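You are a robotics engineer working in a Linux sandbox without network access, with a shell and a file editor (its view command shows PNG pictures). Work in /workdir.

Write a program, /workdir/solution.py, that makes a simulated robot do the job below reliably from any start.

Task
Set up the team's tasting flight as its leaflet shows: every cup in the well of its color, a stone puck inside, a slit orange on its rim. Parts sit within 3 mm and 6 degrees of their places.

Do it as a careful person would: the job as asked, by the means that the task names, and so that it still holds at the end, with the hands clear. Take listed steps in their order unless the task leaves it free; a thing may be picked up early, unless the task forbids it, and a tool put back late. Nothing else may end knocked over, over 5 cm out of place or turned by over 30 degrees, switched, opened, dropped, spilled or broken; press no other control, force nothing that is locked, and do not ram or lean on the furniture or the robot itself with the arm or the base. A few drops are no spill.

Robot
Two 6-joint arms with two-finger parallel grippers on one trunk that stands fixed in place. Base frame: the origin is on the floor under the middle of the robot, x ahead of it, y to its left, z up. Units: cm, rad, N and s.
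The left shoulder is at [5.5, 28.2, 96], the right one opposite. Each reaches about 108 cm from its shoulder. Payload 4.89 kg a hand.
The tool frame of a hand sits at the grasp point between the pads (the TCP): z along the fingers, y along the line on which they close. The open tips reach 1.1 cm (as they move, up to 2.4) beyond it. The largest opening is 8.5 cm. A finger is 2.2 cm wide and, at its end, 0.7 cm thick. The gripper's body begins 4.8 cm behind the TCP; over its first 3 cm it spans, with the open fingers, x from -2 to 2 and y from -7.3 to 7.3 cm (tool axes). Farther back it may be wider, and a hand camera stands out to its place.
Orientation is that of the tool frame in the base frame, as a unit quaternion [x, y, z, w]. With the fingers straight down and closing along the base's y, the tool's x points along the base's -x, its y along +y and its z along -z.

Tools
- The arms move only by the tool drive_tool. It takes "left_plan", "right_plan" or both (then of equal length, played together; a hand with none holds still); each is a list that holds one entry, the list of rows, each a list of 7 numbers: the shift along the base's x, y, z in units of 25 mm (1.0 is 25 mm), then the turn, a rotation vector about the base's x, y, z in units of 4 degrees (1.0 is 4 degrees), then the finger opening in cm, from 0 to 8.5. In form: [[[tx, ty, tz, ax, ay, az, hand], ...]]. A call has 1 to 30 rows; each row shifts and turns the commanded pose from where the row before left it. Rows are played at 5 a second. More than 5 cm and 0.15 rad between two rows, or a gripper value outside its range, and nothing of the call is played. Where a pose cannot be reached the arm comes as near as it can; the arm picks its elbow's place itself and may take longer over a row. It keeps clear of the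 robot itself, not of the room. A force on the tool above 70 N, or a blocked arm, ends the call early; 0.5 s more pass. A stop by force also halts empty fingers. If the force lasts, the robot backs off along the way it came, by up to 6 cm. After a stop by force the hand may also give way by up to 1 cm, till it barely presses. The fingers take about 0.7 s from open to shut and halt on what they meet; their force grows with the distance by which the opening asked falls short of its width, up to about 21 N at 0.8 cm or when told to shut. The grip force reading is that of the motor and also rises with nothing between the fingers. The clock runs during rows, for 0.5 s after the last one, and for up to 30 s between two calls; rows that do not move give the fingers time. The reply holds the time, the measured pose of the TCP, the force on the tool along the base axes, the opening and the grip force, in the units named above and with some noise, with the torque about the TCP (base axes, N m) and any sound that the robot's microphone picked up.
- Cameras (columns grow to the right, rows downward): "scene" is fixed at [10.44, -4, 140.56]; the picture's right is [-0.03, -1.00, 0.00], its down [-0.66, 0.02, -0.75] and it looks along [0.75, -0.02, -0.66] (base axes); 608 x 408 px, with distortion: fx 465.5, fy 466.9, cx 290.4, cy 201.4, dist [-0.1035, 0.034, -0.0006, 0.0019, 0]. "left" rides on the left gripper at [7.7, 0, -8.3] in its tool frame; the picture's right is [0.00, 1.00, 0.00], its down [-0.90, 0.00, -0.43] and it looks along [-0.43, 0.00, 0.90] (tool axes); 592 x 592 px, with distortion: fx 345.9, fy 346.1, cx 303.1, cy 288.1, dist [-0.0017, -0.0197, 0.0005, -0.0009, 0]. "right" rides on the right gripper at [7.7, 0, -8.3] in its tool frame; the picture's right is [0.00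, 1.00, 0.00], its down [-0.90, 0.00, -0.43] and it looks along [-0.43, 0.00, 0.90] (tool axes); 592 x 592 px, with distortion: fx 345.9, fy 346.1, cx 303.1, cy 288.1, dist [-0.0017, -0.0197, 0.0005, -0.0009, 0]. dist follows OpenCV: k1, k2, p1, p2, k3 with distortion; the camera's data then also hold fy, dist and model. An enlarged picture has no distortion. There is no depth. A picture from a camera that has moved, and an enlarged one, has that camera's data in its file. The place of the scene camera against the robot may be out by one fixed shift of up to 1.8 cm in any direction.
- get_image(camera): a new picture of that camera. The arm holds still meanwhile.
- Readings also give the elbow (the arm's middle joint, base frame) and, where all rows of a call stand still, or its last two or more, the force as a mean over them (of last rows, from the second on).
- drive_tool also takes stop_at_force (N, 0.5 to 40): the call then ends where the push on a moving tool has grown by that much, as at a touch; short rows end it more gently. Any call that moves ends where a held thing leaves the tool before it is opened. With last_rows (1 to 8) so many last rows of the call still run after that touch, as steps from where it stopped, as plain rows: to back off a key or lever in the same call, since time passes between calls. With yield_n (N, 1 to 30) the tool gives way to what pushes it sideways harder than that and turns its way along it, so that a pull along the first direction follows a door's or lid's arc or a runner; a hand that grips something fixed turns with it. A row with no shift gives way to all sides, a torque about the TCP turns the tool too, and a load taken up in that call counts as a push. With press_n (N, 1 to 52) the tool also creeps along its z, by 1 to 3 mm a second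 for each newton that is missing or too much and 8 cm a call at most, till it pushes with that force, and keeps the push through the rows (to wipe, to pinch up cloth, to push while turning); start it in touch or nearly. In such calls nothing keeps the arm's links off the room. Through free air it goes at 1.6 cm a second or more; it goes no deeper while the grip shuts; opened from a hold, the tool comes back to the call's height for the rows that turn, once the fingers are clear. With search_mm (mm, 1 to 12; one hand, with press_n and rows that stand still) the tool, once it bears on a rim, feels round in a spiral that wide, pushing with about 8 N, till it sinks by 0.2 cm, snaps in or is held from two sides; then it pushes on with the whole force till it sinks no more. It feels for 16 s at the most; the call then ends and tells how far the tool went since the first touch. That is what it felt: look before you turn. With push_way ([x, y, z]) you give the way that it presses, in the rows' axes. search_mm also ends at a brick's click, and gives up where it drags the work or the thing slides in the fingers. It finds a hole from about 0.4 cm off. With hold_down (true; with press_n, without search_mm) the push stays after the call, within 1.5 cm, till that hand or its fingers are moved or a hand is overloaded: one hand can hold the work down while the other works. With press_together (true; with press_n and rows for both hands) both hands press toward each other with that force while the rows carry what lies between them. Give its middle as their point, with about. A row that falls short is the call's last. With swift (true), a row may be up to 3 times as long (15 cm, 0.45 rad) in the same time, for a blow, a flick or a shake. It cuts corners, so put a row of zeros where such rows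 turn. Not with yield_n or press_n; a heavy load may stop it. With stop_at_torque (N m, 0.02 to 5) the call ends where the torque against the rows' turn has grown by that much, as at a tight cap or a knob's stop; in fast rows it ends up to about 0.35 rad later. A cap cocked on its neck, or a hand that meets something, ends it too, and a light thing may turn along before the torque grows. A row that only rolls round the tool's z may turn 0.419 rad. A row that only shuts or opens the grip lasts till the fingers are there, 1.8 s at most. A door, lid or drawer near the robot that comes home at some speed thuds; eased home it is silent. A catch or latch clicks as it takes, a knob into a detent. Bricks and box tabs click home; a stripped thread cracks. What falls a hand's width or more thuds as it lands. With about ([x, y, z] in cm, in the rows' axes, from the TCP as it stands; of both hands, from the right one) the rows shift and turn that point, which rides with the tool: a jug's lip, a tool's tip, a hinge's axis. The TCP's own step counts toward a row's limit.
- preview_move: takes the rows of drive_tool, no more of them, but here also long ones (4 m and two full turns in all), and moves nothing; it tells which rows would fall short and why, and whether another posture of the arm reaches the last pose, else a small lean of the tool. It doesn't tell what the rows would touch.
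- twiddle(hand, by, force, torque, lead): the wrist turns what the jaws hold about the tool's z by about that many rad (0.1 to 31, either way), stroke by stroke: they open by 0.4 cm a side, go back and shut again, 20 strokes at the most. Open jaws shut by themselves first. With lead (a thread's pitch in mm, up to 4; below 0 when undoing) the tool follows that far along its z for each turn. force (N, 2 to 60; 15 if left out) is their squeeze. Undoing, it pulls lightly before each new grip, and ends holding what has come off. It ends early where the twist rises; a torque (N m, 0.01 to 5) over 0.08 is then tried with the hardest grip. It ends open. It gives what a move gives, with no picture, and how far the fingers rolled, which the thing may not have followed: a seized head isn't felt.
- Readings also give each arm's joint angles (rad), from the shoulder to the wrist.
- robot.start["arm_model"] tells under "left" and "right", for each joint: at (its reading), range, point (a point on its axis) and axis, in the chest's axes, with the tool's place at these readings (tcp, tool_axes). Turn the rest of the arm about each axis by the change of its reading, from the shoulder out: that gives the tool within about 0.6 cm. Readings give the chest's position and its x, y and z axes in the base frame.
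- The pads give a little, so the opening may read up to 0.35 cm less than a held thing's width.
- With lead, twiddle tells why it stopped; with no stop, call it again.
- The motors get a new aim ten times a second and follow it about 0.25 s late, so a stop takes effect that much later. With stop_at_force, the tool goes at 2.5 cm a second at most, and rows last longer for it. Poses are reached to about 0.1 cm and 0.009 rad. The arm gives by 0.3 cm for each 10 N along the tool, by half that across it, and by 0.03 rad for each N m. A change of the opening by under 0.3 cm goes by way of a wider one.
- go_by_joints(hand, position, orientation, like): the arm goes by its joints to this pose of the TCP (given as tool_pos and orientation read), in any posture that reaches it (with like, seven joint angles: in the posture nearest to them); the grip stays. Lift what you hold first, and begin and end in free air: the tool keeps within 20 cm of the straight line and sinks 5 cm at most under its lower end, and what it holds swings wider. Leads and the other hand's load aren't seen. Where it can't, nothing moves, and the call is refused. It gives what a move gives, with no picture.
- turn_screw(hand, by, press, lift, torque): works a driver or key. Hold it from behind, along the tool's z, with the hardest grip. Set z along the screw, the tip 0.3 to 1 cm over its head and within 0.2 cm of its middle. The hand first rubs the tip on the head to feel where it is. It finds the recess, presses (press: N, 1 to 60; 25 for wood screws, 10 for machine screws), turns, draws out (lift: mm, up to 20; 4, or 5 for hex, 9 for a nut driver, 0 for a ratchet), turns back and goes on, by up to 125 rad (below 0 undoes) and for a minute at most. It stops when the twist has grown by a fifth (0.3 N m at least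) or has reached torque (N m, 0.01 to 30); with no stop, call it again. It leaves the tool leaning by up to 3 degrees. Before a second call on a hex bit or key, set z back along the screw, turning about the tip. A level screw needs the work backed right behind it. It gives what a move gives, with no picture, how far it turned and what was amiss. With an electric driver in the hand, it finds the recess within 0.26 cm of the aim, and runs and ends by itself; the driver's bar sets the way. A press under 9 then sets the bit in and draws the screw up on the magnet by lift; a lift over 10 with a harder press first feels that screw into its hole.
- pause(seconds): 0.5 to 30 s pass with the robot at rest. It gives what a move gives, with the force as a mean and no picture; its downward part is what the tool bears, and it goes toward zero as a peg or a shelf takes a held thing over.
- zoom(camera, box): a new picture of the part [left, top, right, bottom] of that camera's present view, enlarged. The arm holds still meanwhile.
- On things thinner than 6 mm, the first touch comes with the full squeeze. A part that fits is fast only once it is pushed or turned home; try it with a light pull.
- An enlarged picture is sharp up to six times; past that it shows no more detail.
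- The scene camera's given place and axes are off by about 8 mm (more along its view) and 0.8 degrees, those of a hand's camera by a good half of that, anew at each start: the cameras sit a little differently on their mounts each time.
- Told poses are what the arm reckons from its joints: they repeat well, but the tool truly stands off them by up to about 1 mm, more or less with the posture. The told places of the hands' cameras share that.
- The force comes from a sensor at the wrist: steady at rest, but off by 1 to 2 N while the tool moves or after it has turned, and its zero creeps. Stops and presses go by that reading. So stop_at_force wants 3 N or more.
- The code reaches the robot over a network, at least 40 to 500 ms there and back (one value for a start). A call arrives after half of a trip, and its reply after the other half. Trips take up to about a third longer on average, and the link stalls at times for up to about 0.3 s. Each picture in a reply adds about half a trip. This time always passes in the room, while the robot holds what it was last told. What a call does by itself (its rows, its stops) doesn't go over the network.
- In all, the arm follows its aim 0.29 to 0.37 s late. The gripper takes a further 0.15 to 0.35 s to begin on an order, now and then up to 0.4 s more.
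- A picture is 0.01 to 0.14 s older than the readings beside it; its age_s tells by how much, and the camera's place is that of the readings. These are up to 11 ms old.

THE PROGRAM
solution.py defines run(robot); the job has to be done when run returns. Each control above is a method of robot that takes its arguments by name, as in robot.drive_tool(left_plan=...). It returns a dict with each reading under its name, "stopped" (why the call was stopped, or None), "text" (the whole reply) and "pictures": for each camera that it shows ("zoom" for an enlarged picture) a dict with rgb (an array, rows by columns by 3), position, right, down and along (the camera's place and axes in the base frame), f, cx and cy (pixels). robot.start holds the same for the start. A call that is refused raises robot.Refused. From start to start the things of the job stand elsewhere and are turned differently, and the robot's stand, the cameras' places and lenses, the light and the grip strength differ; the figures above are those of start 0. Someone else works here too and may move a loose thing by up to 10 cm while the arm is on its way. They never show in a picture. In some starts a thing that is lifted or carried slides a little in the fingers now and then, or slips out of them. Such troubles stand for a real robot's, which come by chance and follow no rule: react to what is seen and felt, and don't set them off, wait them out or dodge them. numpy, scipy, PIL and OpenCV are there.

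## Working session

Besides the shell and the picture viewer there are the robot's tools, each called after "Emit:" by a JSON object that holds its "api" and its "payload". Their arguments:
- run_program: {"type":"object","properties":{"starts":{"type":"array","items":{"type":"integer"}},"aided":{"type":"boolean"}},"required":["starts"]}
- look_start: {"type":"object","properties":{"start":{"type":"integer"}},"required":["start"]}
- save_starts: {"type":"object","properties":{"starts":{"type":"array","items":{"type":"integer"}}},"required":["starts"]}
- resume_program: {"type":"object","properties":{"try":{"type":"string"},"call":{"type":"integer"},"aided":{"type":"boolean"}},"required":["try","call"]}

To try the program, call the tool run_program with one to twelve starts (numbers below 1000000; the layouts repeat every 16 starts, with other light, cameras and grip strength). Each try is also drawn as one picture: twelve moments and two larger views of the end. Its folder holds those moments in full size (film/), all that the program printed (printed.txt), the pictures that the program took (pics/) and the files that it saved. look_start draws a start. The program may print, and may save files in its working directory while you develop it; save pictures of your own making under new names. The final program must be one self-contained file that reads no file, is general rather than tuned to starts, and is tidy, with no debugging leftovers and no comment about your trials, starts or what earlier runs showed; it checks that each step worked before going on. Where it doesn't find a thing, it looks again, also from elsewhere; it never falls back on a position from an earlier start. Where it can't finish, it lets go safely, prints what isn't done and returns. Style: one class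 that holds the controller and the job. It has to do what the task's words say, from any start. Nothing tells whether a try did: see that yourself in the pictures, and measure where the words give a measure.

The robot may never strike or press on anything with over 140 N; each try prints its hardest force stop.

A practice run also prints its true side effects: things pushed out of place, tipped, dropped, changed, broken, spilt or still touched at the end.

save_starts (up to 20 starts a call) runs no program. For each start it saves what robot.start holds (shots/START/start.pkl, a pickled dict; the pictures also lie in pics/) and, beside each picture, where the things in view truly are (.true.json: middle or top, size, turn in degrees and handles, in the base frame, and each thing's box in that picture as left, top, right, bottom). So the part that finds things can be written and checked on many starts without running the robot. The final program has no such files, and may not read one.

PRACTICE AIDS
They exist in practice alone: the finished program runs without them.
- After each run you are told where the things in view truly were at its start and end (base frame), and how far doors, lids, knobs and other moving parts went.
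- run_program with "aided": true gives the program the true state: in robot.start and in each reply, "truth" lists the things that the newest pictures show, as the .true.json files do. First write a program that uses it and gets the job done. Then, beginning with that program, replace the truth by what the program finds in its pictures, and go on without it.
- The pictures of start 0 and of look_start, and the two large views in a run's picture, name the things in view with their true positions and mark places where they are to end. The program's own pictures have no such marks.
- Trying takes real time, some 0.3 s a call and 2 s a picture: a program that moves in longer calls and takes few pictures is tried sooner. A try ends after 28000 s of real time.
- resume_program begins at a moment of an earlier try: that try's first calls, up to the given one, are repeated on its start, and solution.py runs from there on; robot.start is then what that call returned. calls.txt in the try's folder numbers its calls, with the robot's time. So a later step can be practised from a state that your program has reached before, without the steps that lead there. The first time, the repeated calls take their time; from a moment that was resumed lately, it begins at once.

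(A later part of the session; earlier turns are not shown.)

View /workdir/pics/m0.png

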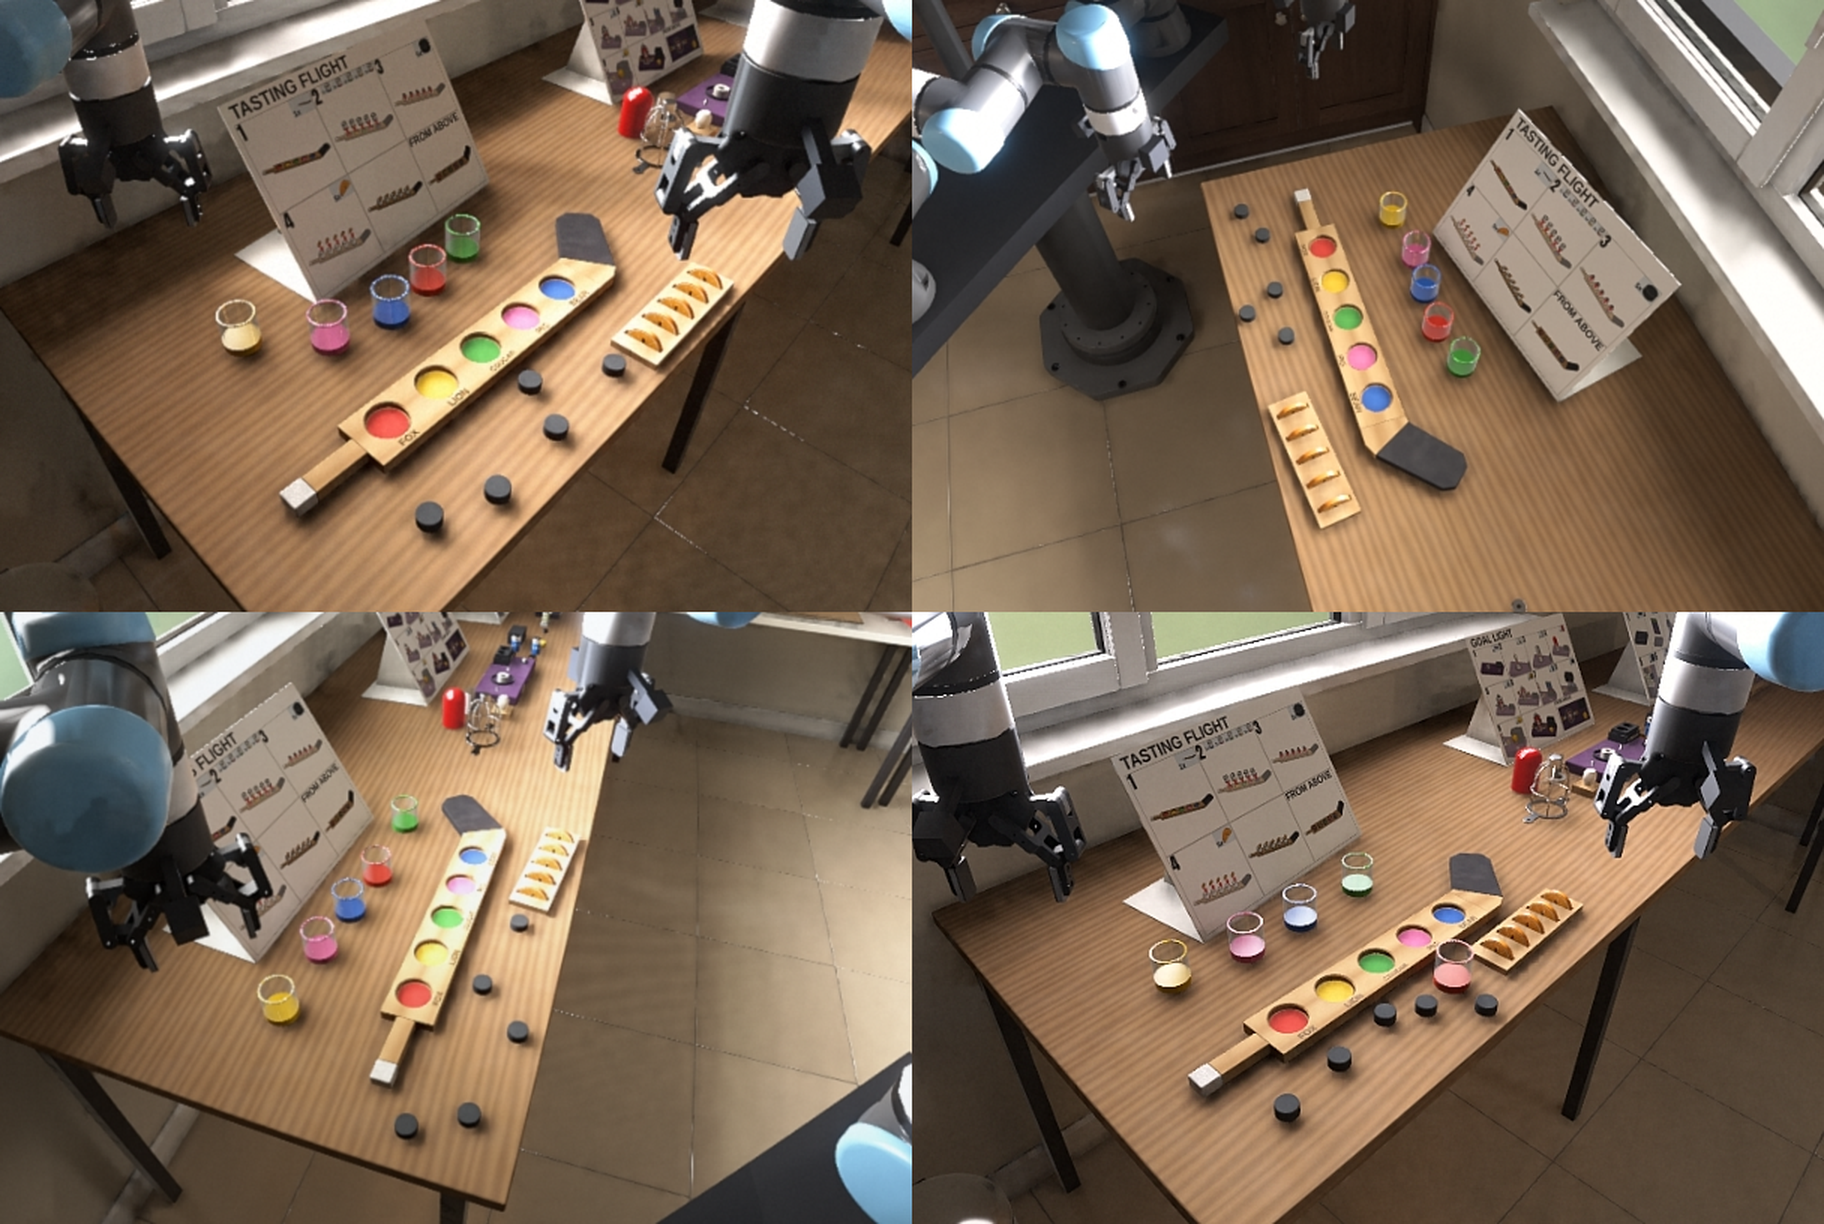

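View /workdir/pics/m1.png

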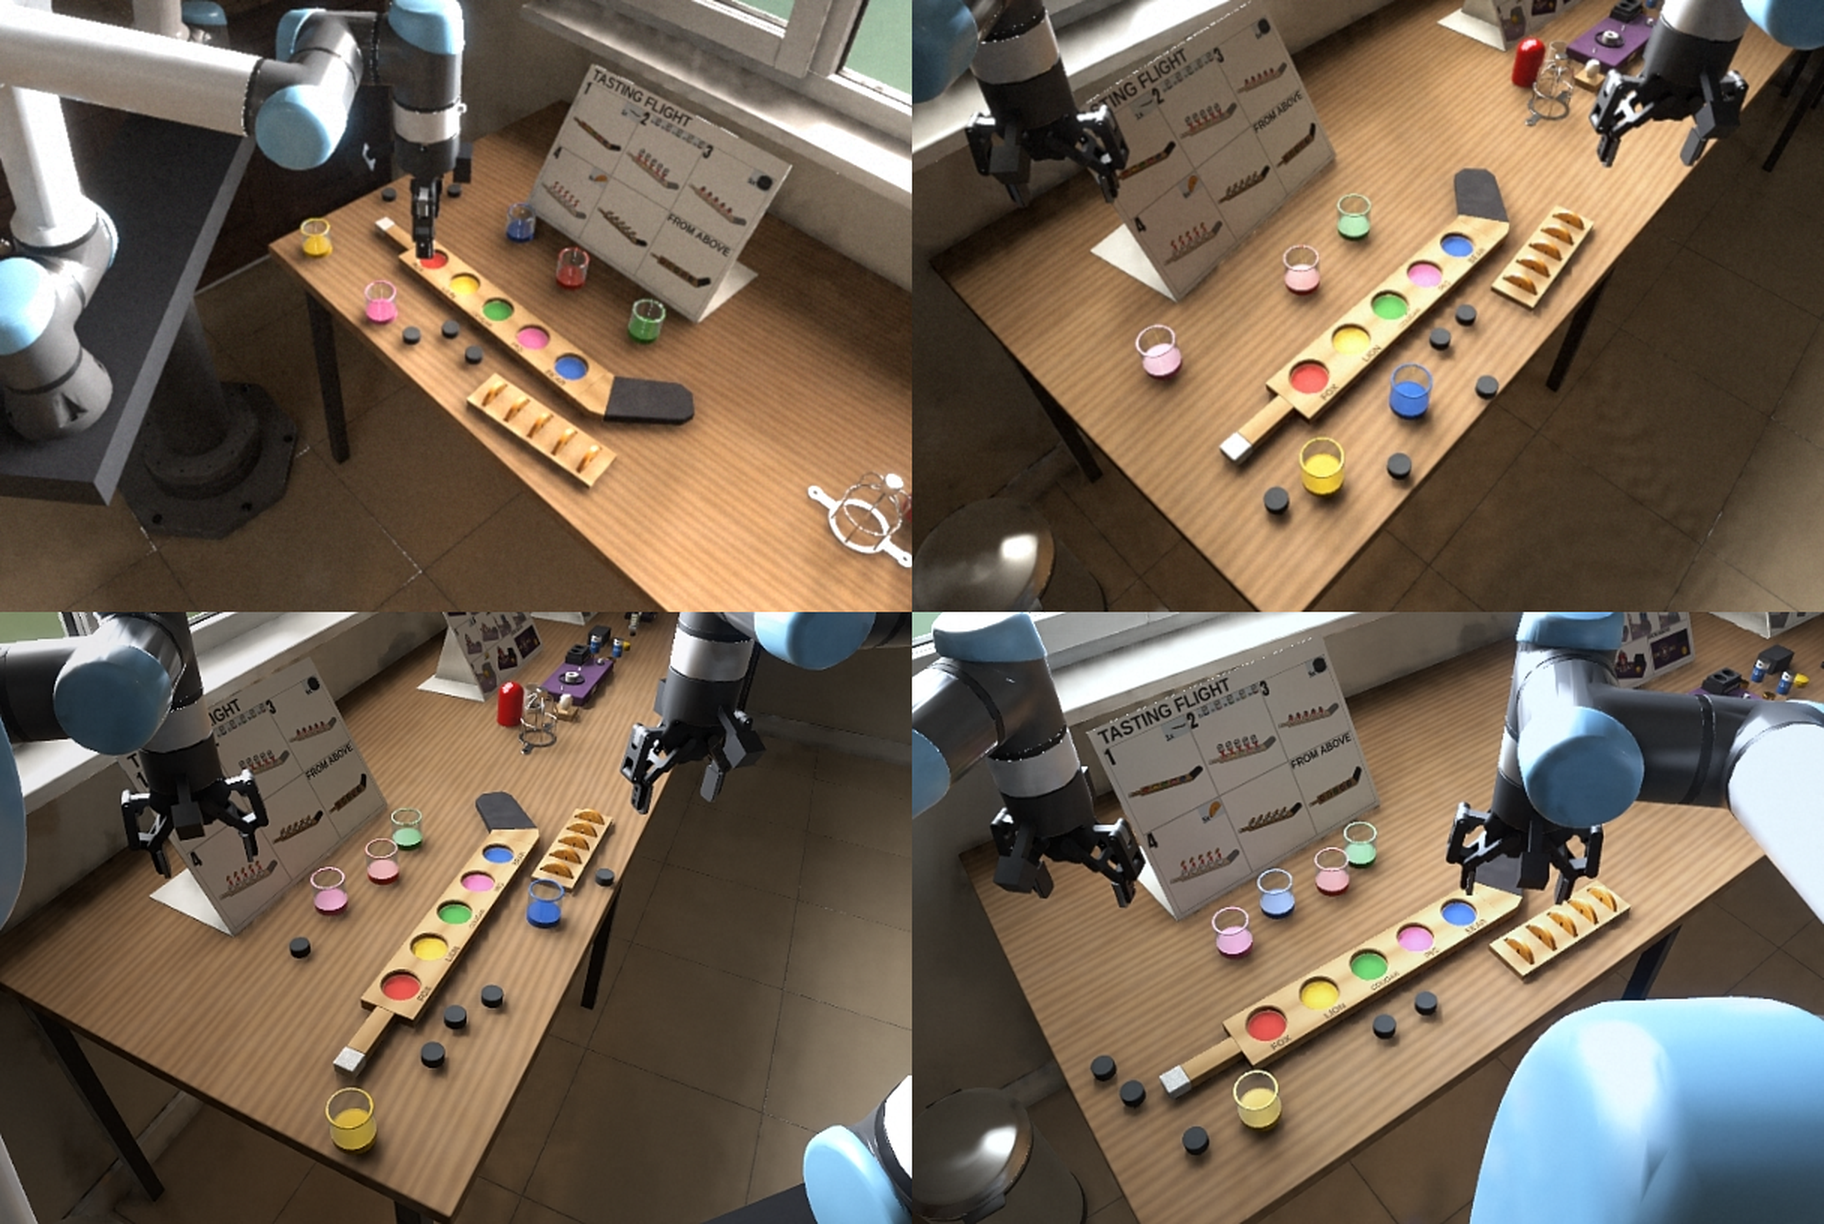

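View /workdir/pics/m2.png

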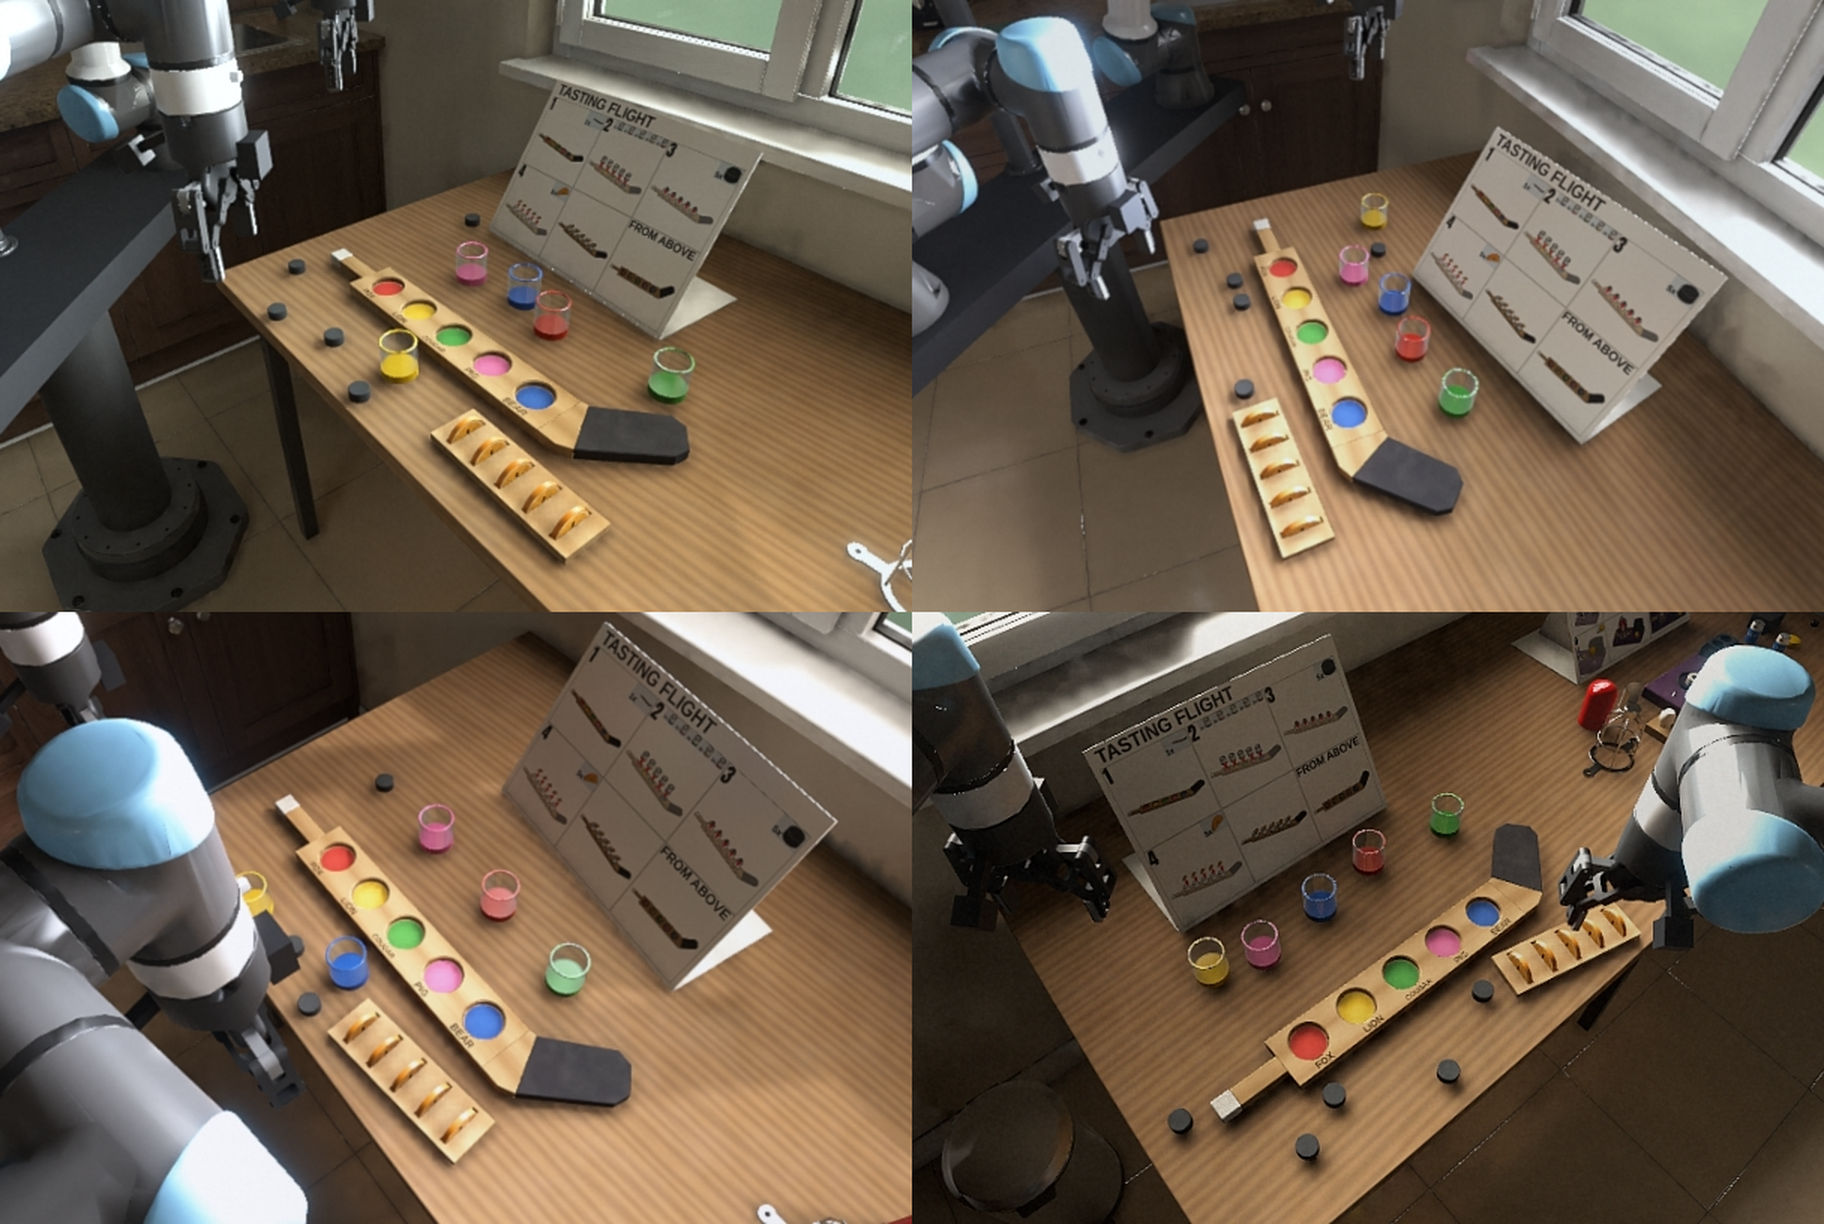

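View /workdir/pics/m3.png

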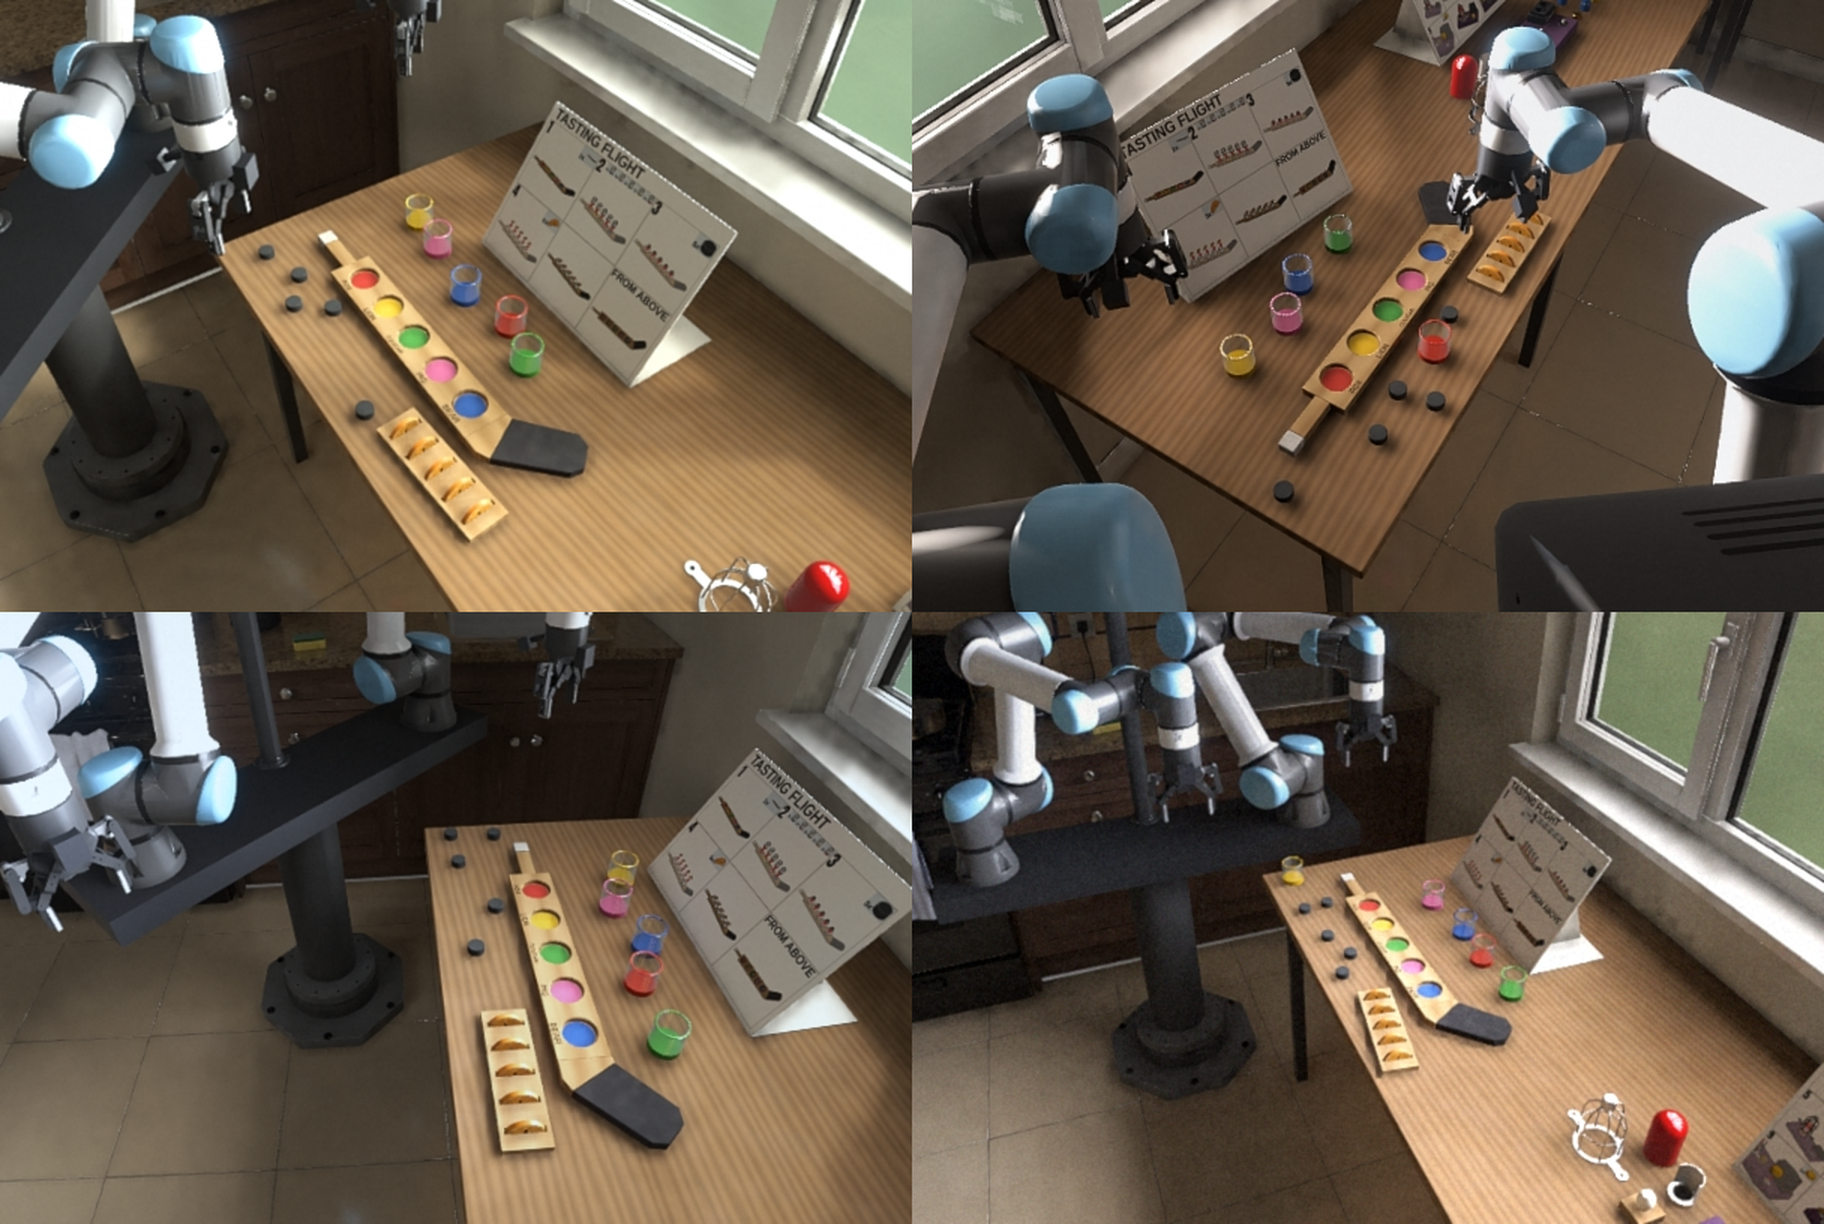

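```bash
cd /workdir; python3 -c "
import json,pickle,numpy as np
for s in range(16):
    T={}
    for c in ['scene','left','right']:
        for t in json.load(open(f'shots/{s}/pics/000_{c}.true.json'))['things']:
            T[(t['name'],tuple(t['centre']))]=t
    d=pickle.load(open(f'shots/{s}/start.pkl','rb'))
    print('==',s,'L',d['left_tool_pos'],d['left_orientation'],'R',d['right_tool_pos'],d['right_orientation'],'chest',d['chest position'],'cam',d['pictures']['scene']['position'], d['pictures']['scene']['rgb'].shape, d['pictures']['left']['rgb'].shape,d['pictures']['left']['f'], d['arm_model']['left']['point'][0], d['arm_model']['right']['point'][0])
    for n in ['cup','puck','wheel','leaflet']:
        print('  ',n,[(k[0][0],)+k[1]+((t['yaw'],) if n in('wheel','leaflet') else ()) for k,t in T.items() if n in k[0]])
    print('   other',[k for k in T if not any(n in k[0] for n in ['cup','puck','wheel','leaflet'])], set(tuple(t['size']) for t in T.values()))
"

```

```text
== 0 L [71.91, 26.06, 98.63] [0.001, 1.0, 0.0, 0.0] R [53.23, -28.2, 108.17] [0.0, 1.0, 0.0, 0.0] chest [0.01, 0.01, 95.98] cam [ 10.44  -4.   140.56] (408, 608, 3) (592, 592, 3) 345.9 [6.0, 42.0, 0.0] [6.0, -42.0, 0.0]
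   cup [('r', 88.8, -3.8, 76.8), ('y', 77.2, 21.4, 76.8), ('g', 96.3, -9.1, 76.8), ('p', 77.1, 9.5, 76.8), ('b', 81.9, 1.4, 76.8)]
   puck [('c', 50.0, -3.5, 74.8), ('c', 53.2, -11.0, 74.8), ('c', 71.4, -27.7, 74.8), ('c', 61.6, -18.7, 74.8), ('c', 68.8, -16.4, 74.8)]
   wheel [('o', 75.4, -32.5, 75.9, 46.0), ('o', 78.5, -35.6, 75.9, 46.0), ('o', 81.7, -38.7, 75.9, 46.0), ('o', 84.8, -41.8, 75.9, 46.0), ('o', 88.0, -44.8, 75.9, 46.0)]
   leaflet [('t', 106.6, 5.7, 87.3, -40.0)]
   other [] {(5.2, 5.2, 5.6), (3.0, 3.0, 1.6), (42.0, 19.3, 26.5), (5.4, 0.7, 2.7)}
== 1 L [59.47, 28.53, 102.79] [0.0, 1.0, 0.0, 0.001] R [53.73, -15.81, 107.96] [0.0, 1.0, 0.0, -0.001] chest [-0.01, -0.02, 96.0] cam [113.13 -62.75 189.15] (408, 608, 3) (592, 592, 3) 345.9 [6.0, 42.0, 0.0] [6.0, -42.0, 0.0]
   cup [('r', 96.5, 2.3, 76.8), ('y', 77.9, 22.0, 76.8), ('g', 103.4, -2.1, 76.8), ('p', 86.2, 15.2, 76.8), ('b', 91.1, 8.9, 76.8)]
   puck [('c', 66.2, -4.3, 74.8), ('c', 57.2, 5.7, 74.8), ('c', 64.3, -11.2, 74.8), ('c', 50.2, 8.9, 74.8), ('c', 73.2, -11.9, 74.8)]
   wheel [('o', 81.7, -24.3, 75.9, 52.0), ('o', 85.2, -27.0, 75.9, 52.0), ('o', 88.7, -29.7, 75.9, 52.0), ('o', 92.2, -32.3, 75.9, 52.0), ('o', 95.6, -35.0, 75.9, 52.0)]
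   leaflet []
   other [] {(5.2, 5.2, 5.6), (3.0, 3.0, 1.6), (5.4, 0.7, 2.7)}
== 2 L [51.29, 22.68, 106.41] [0.0, 1.0, 0.0, 0.001] R [60.34, -28.89, 107.59] [0.0, 1.0, 0.0, 0.0] chest [-0.02, -0.02, 95.99] cam [ 10.37  18.91 146.31] (408, 608, 3) (592, 592, 3) 345.9 [6.0, 42.0, 0.0] [6.0, -42.0, 0.0]
   cup [('r', 86.4, -8.2, 76.8), ('y', 65.5, 16.2, 76.8), ('g', 98.5, -19.4, 76.8), ('p', 74.1, 7.0, 76.8), ('b', 80.4, -0.5, 76.8)]
   puck [('c', 38.6, -0.1, 74.8), ('c', 40.9, 7.7, 74.8), ('c', 64.6, -24.4, 74.8), ('c', 46.5, -12.5, 74.8), ('c', 56.2, -12.4, 74.8)]
   wheel [('o', 69.0, -30.1, 75.9, 39.0), ('o', 71.8, -33.5, 75.9, 39.0), ('o', 74.5, -36.9, 75.9, 39.0), ('o', 77.3, -40.4, 75.9, 39.0), ('o', 80.1, -43.8, 75.9, 39.0)]
   leaflet []
   other [('garnish rest', (74.5, -36.9, 74.6))] {(5.2, 5.2, 5.6), (3.0, 3.0, 1.6), (5.4, 0.7, 2.7), (23.0, 7.0, 1.2)}
== 3 L [55.7, 31.54, 104.76] [0.001, 1.0, 0.002, 0.0] R [64.35, -31.03, 104.33] [0.001, 1.0, 0.001, -0.001] chest [-0.01, 0.0, 96.0] cam [  3.82   1.21 138.1 ] (408, 608, 3) (592, 592, 3) 345.9 [6.0, 42.0, 0.0] [6.0, -42.0, 0.0]
   cup [('r', 78.6, -14.1, 76.8), ('y', 78.5, 25.3, 76.8), ('g', 102.6, -1.1, 76.8), ('p', 85.2, 15.5, 76.8), ('b', 92.8, 8.0, 76.8)]
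   puck [('c', 71.1, -4.3, 74.8), ('c', 63.2, 1.7, 74.8), ('c', 55.6, 7.7, 74.8), ('c', 72.9, -9.9, 74.8), ('c', 72.9, -18.0, 74.8)]
   wheel [('o', 84.2, -21.5, 75.9, 47.0), ('o', 87.4, -24.5, 75.9, 47.0), ('o', 90.6, -27.5, 75.9, 47.0), ('o', 93.8, -30.5, 75.9, 47.0), ('o', 96.9, -33.6, 75.9, 47.0)]
   leaflet []
   other [('garnish rest', (90.6, -27.5, 74.6))] {(5.2, 5.2, 5.6), (3.0, 3.0, 1.6), (5.4, 0.7, 2.7), (23.0, 7.0, 1.2)}
== 4 L [54.61, 12.61, 98.58] [0.0, 1.0, 0.0, 0.0] R [60.1, -30.65, 106.65] [0.0, 1.0, 0.0, 0.001] chest [0.0, -0.01, 95.99] cam [  65.79 -107.72  171.55] (408, 608, 3) (592, 592, 3) 345.9 [6.0, 42.0, 0.0] [6.0, -42.0, 0.0]
   cup [('r', 83.7, -4.3, 76.8), ('y', 36.9, 0.5, 76.8), ('g', 95.5, -16.4, 76.8), ('p', 50.9, -15.3, 76.8), ('b', 74.7, 7.8, 76.8)]
   puck [('c', 48.5, 17.4, 74.8), ('c', 61.6, 19.7, 74.8), ('c', 62.9, -18.7, 74.8), ('c', 56.6, -20.5, 74.8), ('c', 67.1, -24.0, 74.8)]
   wheel [('o', 70.5, -32.2, 75.9, 52.0), ('o', 74.0, -34.9, 75.9, 52.0), ('o', 77.4, -37.7, 75.9, 52.0), ('o', 80.9, -40.4, 75.9, 52.0), ('o', 84.4, -43.1, 75.9, 52.0)]
   leaflet []
   other [('garnish rest', (77.4, -37.7, 74.6))] {(5.2, 5.2, 5.6), (3.0, 3.0, 1.6), (5.4, 0.7, 2.7), (23.0, 7.0, 1.2)}
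== 5 L [66.12, 25.63, 105.43] [0.0, 1.0, 0.0, -0.001] R [67.23, -35.78, 107.62] [0.001, 1.0, 0.0, 0.0] chest [0.01, 0.02, 95.98] cam [ 12.87  -0.52 149.77] (408, 608, 3) (592, 592, 3) 345.9 [6.0, 42.0, 0.0] [6.0, -42.0, 0.0]
   cup [('r', 80.6, 2.0, 76.8), ('y', 48.5, 0.0, 76.8), ('g', 91.7, -6.4, 76.8), ('p', 66.3, 21.5, 76.8), ('b', 58.6, -11.7, 76.8)]
   puck [('c', 45.5, 5.6, 74.8), ('c', 49.3, -9.4, 74.8), ('c', 60.1, -22.4, 74.8), ('c', 72.6, -21.6, 74.8), ('c', 68.5, -17.2, 74.8)]
   wheel [('o', 77.6, -30.7, 75.9, 50.0), ('o', 81.0, -33.5, 75.9, 50.0), ('o', 84.4, -36.4, 75.9, 50.0), ('o', 87.7, -39.2, 75.9, 50.0), ('o', 91.1, -42.0, 75.9, 50.0)]
   leaflet []
   other [('garnish rest', (84.4, -36.4, 74.6))] {(5.2, 5.2, 5.6), (3.0, 3.0, 1.6), (5.4, 0.7, 2.7), (23.0, 7.0, 1.2)}
== 6 L [62.91, 18.04, 98.94] [0.0, 1.0, 0.0, 0.001] R [52.63, -34.36, 102.61] [-0.001, 1.0, 0.0, 0.001] chest [-0.01, -0.0, 95.99] cam [ -2.06  11.28 143.14] (408, 608, 3) (592, 592, 3) 345.9 [6.0, 42.0, 0.0] [6.0, -42.0, 0.0]
   cup [('r', 85.0, -6.5, 76.8), ('y', 39.6, 8.8, 76.8), ('g', 92.7, -12.8, 76.8), ('p', 80.1, 3.3, 76.8), ('b', 66.9, -27.1, 76.8)]
   puck [('c', 53.8, -13.5, 74.8), ('c', 47.0, -3.0, 74.8), ('c', 71.4, 9.6, 74.8), ('c', 72.0, -40.5, 74.8), ('c', 51.9, -7.6, 74.8)]
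   wheel [('o', 75.2, -33.3, 75.9, 45.0), ('o', 78.2, -36.4, 75.9, 45.0), ('o', 81.3, -39.6, 75.9, 45.0), ('o', 84.4, -42.7, 75.9, 45.0), ('o', 87.5, -45.8, 75.9, 45.0)]
   leaflet []
   other [('hockey stick serving board', (74.2, -13.2, 74.9))] {(67.6, 15.0, 1.9), (5.2, 5.2, 5.6), (3.0, 3.0, 1.6), (5.4, 0.7, 2.7)}
== 7 L [58.86, 17.64, 101.45] [0.001, 1.0, 0.0, 0.001] R [66.01, -26.69, 101.37] [0.0, 1.0, 0.0, 0.0] chest [-0.0, -0.01, 96.01] cam [ 11.86 -19.14 153.69] (408, 608, 3) (592, 592, 3) 345.9 [6.0, 42.0, 0.0] [6.0, -42.0, 0.0]
   cup [('r', 90.5, -2.5, 76.8), ('y', 50.7, -0.6, 76.8), ('g', 97.2, -5.9, 76.8), ('p', 76.0, 9.4, 76.8), ('b', 84.5, 5.0, 76.8)]
   puck [('c', 52.9, 20.6, 74.8), ('c', 50.1, 15.6, 74.8), ('c', 64.9, -14.0, 74.8), ('c', 45.5, 5.9, 74.8), ('c', 69.5, -19.0, 74.8)]
   wheel [('o', 80.2, -31.5, 75.9, 44.0), ('o', 83.3, -34.6, 75.9, 44.0), ('o', 86.3, -37.8, 75.9, 44.0), ('o', 89.4, -41.0, 75.9, 44.0), ('o', 92.4, -44.1, 75.9, 44.0)]
   leaflet []
   other [('hockey stick serving board', (77.7, -9.7, 74.9))] {(67.6, 15.0, 1.9), (5.2, 5.2, 5.6), (3.0, 3.0, 1.6), (5.4, 0.7, 2.7)}
== 8 L [54.34, 13.71, 106.34] [0.0, 1.0, 0.0, 0.0] R [53.23, -32.53, 101.7] [0.0, 1.0, 0.0, 0.0] chest [0.01, -0.01, 96.01] cam [ 82.01 -88.43 135.2 ] (408, 608, 3) (592, 592, 3) 345.9 [6.0, 42.0, 0.0] [6.0, -42.0, 0.0]
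   cup [('r', 88.6, -6.0, 76.8), ('y', 67.4, -17.9, 76.8), ('g', 104.0, -18.4, 76.8), ('p', 75.6, 7.7, 76.8), ('b', 84.5, 1.6, 76.8)]
   puck [('c', 45.9, -6.3, 74.8), ('c', 74.4, 27.5, 74.8), ('c', 45.2, 7.3, 74.8), ('c', 56.5, -11.9, 74.8), ('c', 62.8, -23.4, 74.8)]
   wheel [('o', 77.6, -29.7, 75.9, 44.0), ('o', 80.7, -32.8, 75.9, 44.0), ('o', 83.8, -36.0, 75.9, 44.0), ('o', 86.8, -39.1, 75.9, 44.0), ('o', 89.9, -42.3, 75.9, 44.0)]
   leaflet []
   other [('garnish rest', (83.8, -36.0, 74.6))] {(5.2, 5.2, 5.6), (3.0, 3.0, 1.6), (5.4, 0.7, 2.7), (23.0, 7.0, 1.2)}
== 9 L [65.26, 21.33, 106.24] [0.0, 1.0, 0.0, 0.0] R [53.09, -31.26, 98.29] [0.001, 1.0, 0.0, 0.0] chest [-0.01, 0.0, 96.0] cam [101.45 -67.75 147.18] (408, 608, 3) (592, 592, 3) 345.9 [6.0, 42.0, 0.0] [6.0, -42.0, 0.0]
   cup [('r', 86.9, -10.1, 76.8), ('y', 68.8, 18.7, 76.8), ('g', 96.6, -17.3, 76.8), ('p', 71.4, 2.1, 76.8), ('b', 80.7, -1.8, 76.8)]
   puck [('c', 73.1, 10.3, 74.8), ('c', 66.0, -28.3, 74.8), ('c', 40.6, -2.6, 74.8), ('c', 52.0, -8.3, 74.8), ('c', 56.0, -12.4, 74.8)]
   wheel [('o', 71.0, -32.2, 75.9, 47.0), ('o', 74.2, -35.2, 75.9, 47.0), ('o', 77.4, -38.2, 75.9, 47.0), ('o', 80.7, -41.2, 75.9, 47.0), ('o', 83.9, -44.2, 75.9, 47.0)]
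   leaflet []
   other [('garnish rest', (77.4, -38.2, 74.6))] {(5.2, 5.2, 5.6), (3.0, 3.0, 1.6), (5.4, 0.7, 2.7), (23.0, 7.0, 1.2)}
== 10 L [57.48, 24.74, 104.1] [0.0, 1.0, 0.0, 0.001] R [53.27, -17.5, 108.04] [0.0, 1.0, 0.0, 0.0] chest [0.01, -0.01, 96.0] cam [ 52.52 -43.11 158.65] (408, 608, 3) (592, 592, 3) 345.9 [6.0, 42.0, 0.0] [6.0, -42.0, 0.0]
   cup [('r', 93.6, -4.1, 76.8), ('y', 66.0, 17.5, 76.8), ('g', 92.8, -18.6, 76.8), ('p', 94.2, 11.0, 76.8), ('b', 70.7, 0.2, 76.8)]
   puck [('c', 94.8, 25.2, 74.8), ('c', 66.0, 36.3, 74.8), ('c', 63.7, -0.6, 74.8), ('c', 66.7, 8.2, 74.8), ('c', 63.8, 24.4, 74.8)]
   wheel [('o', 67.1, -7.8, 75.9, 6.0), ('o', 67.6, -12.2, 75.9, 6.0), ('o', 68.0, -16.6, 75.9, 6.0), ('o', 68.4, -20.9, 75.9, 6.0), ('o', 68.9, -25.3, 75.9, 6.0)]
   leaflet []
   other [('garnish rest', (68.0, -16.6, 74.6))] {(5.2, 5.2, 5.6), (3.0, 3.0, 1.6), (5.4, 0.7, 2.7), (23.0, 7.0, 1.2)}
== 11 L [56.62, 21.01, 106.85] [0.0, 1.0, 0.0, 0.0] R [62.8, -35.46, 103.32] [0.001, 1.0, 0.0, 0.0] chest [0.01, 0.0, 95.99] cam [ 20.12 -12.3  160.97] (408, 608, 3) (592, 592, 3) 345.9 [6.0, 42.0, 0.0] [6.0, -42.0, 0.0]
   cup [('r', 91.5, -7.6, 76.8), ('y', 68.8, 13.4, 76.8), ('g', 100.8, -19.8, 76.8), ('p', 72.5, 6.4, 76.8), ('b', 81.8, -1.0, 76.8)]
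   puck [('c', 46.3, 12.7, 74.8), ('c', 45.0, -4.0, 74.8), ('c', 56.7, -21.3, 74.8), ('c', 51.9, -6.6, 74.8), ('c', 69.2, -25.9, 74.8)]
   wheel [('o', 73.4, -31.3, 75.9, 32.0), ('o', 75.8, -35.0, 75.9, 32.0), ('o', 78.2, -38.7, 75.9, 32.0), ('o', 80.5, -42.4, 75.9, 32.0), ('o', 82.9, -46.2, 75.9, 32.0)]
   leaflet []
   other [('garnish rest', (78.2, -38.7, 74.6))] {(5.2, 5.2, 5.6), (3.0, 3.0, 1.6), (5.4, 0.7, 2.7), (23.0, 7.0, 1.2)}
== 12 L [68.0, 35.0, 103.51] [0.0, 1.0, 0.0, -0.001] R [53.65, -16.21, 103.27] [0.0, 1.0, 0.0, 0.0] chest [0.01, -0.01, 96.0] cam [ 98.66 -91.75 173.98] (408, 608, 3) (592, 592, 3) 345.9 [6.0, 42.0, 0.0] [6.0, -42.0, 0.0]
   cup [('r', 93.4, -0.5, 76.8), ('y', 72.0, 23.5, 76.8), ('g', 97.0, -8.4, 76.8), ('p', 77.1, 16.6, 76.8), ('b', 84.5, 5.4, 76.8)]
   puck [('c', 45.4, 8.6, 74.8), ('c', 55.1, -3.3, 74.8), ('c', 62.2, -2.8, 74.8), ('c', 53.6, 4.0, 74.8), ('c', 73.6, -23.0, 74.8)]
   wheel [('o', 80.7, -25.5, 75.9, 49.0), ('o', 84.0, -28.4, 75.9, 49.0), ('o', 87.3, -31.3, 75.9, 49.0), ('o', 90.6, -34.2, 75.9, 49.0), ('o', 93.9, -37.1, 75.9, 49.0)]
   leaflet []
   other [('hockey stick serving board', (81.2, -6.2, 74.9))] {(67.6, 15.0, 1.9), (5.2, 5.2, 5.6), (3.0, 3.0, 1.6), (5.4, 0.7, 2.7)}
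== 13 L [56.61, 27.19, 108.11] [0.001, 1.0, 0.0, 0.0] R [67.95, -24.47, 99.42] [0.0, 1.0, 0.0, 0.0] chest [-0.01, -0.0, 95.99] cam [ -9.57  13.54 178.98] (408, 608, 3) (592, 592, 3) 345.9 [6.0, 42.0, 0.0] [6.0, -42.0, 0.0]
   cup [('r', 64.6, -15.9, 76.8), ('y', 69.4, 16.2, 76.8), ('g', 93.4, -6.0, 76.8), ('p', 76.4, 6.9, 76.8), ('b', 84.9, 3.2, 76.8)]
   puck [('c', 50.9, -2.7, 74.8), ('c', 71.3, -20.8, 74.8), ('c', 58.1, -7.8, 74.8), ('c', 44.8, 13.2, 74.8), ('c', 54.7, -13.1, 74.8)]
   wheel [('o', 78.0, -30.9, 75.9, 44.0), ('o', 81.0, -34.0, 75.9, 44.0), ('o', 84.1, -37.2, 75.9, 44.0), ('o', 87.2, -40.3, 75.9, 44.0), ('o', 90.3, -43.5, 75.9, 44.0)]
   leaflet []
   other [('hockey stick serving board', (77.7, -9.7, 74.9))] {(67.6, 15.0, 1.9), (5.2, 5.2, 5.6), (3.0, 3.0, 1.6), (5.4, 0.7, 2.7)}
== 14 L [54.26, 25.34, 102.64] [-0.001, 1.0, 0.0, 0.001] R [39.62, -60.85, 101.54] [0.0, 1.0, -0.001, 0.0] chest [0.01, -0.01, 96.01] cam [107.81 -74.3  149.5 ] (408, 608, 3) (592, 592, 3) 345.9 [6.0, 42.0, 0.0] [6.0, -42.0, 0.0]
   cup [('r', 92.0, -3.2, 76.8), ('y', 76.4, 19.5, 76.8), ('g', 100.5, -11.9, 76.8), ('p', 79.5, 10.8, 76.8), ('b', 88.9, 5.5, 76.8)]
   puck [('c', 48.4, 2.9, 74.8), ('c', 48.0, 15.5, 74.8), ('c', 66.3, -14.2, 74.8), ('c', 40.9, 9.4, 74.8), ('c', 62.4, -3.2, 74.8)]
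   wheel [('o', 80.0, -24.5, 75.9, 45.0), ('o', 83.1, -27.6, 75.9, 45.0), ('o', 86.2, -30.8, 75.9, 45.0), ('o', 89.3, -33.9, 75.9, 45.0), ('o', 92.3, -37.0, 75.9, 45.0)]
   leaflet []
   other [] {(5.2, 5.2, 5.6), (3.0, 3.0, 1.6), (5.4, 0.7, 2.7)}
== 15 L [34.75, 48.92, 107.5] [0.0, 1.0, 0.0, 0.0] R [47.2, 4.82, 107.55] [0.0, 1.0, 0.0, 0.0] chest [-0.02, -0.01, 96.0] cam [190.78 -12.02 179.27] (408, 608, 3) (592, 592, 3) 345.9 [6.0, 42.0, 0.0] [6.0, -42.0, 0.0]
   cup [('r', 75.6, 60.9, 76.8), ('y', 28.8, 31.8, 76.8), ('g', 87.8, 61.3, 76.8), ('p', 51.5, 60.5, 76.8), ('b', 65.3, 61.8, 76.8)]
   puck [('c', 55.5, 31.8, 74.8), ('c', 42.5, 36.2, 74.8), ('c', 69.4, 30.4, 74.8), ('c', 43.1, 30.3, 74.8), ('c', 63.5, 34.4, 74.8)]
   wheel [('o', 79.9, 33.9, 75.9, 81.0), ('o', 84.3, 33.2, 75.9, 81.0), ('o', 88.6, 32.5, 75.9, 81.0), ('o', 93.0, 31.8, 75.9, 81.0), ('o', 97.3, 31.1, 75.9, 81.0)]
   leaflet []
   other [] {(5.2, 5.2, 5.6), (3.0, 3.0, 1.6), (5.4, 0.7, 2.7)}
```

Emit:
{"api": "look_start", "payload": {"start": 10}}

```text
time_s: 0.0
left_tool_pos: [57.48, 24.74, 104.1]
left_orientation: [0.0, 1.0, 0.0, 0.001]
left_force: [0.0, 0.0, 0.0]
left_ft_torque: [0.0, 0.0, 0.0]
left_finger_gap: 8.51
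left_grasp_force: 0.0
left_joint angles: [0.073, 0.11, 0.0, 1.717, 1.829, 1.571, 0.073]
left_elbow: [10.59, 40.98, 138.19]
right_tool_pos: [53.27, -17.5, 108.04]
right_orientation: [0.0, 1.0, 0.0, 0.0]
right_force: [0.0, 0.0, 0.0]
right_ft_torque: [0.0, 0.0, 0.0]
right_finger_gap: 8.51
right_grasp_force: 0.1
right_joint angles: [0.223, 0.066, 0.0, 1.662, 1.728, 1.571, 0.225]
right_elbow: [8.6, -40.7, 138.39]
chest position: [0.01, -0.01, 96.0]
chest axes: [[1.0, 0.0, 0.0], [0.0, 1.0, 0.0], [0.0, 0.0, 1.0]]
pictures: runs/002_start10/pics/000_scene.png, runs/002_start10/pics/000_right.png, runs/002_start10/pics/000_left.png
```

```bash
cd /workdir; ls -R runs; python3 -c "
from PIL import Image
im=Image.open('runs/002_start10/pics/000_scene.png'); im.resize((1216,816),Image.LANCZOS).save('pics/a.png')"
cat > solution.py <<'E'
import numpy as np, pickle
from scipy.spatial.transform import Rotation as Rot
def run(robot):
    print([k for k in robot.start])
    print(robot.start.get('truth'))
    for box in ([320,0,560,260],[370,60,460,150],[400,90,490,180],[440,120,530,200],[420,170,500,250],[330,70,420,160],[350,120,440,200],[140,250,290,380], [270,100,380,270]):
        r=robot.zoom(camera='scene',box=box)
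        print(r['text'], {k:(v if k!='rgb' else v.shape) for k,v in r['pictures']['zoom'].items()})
    print(r.keys())
    print(r.get('truth'))
E
```

```text
runs:
002_start10

runs/002_start10:
pics

runs/002_start10/pics:
000_left.json
000_left.png
000_right.json
000_right.png
000_scene.json
000_scene.png
```

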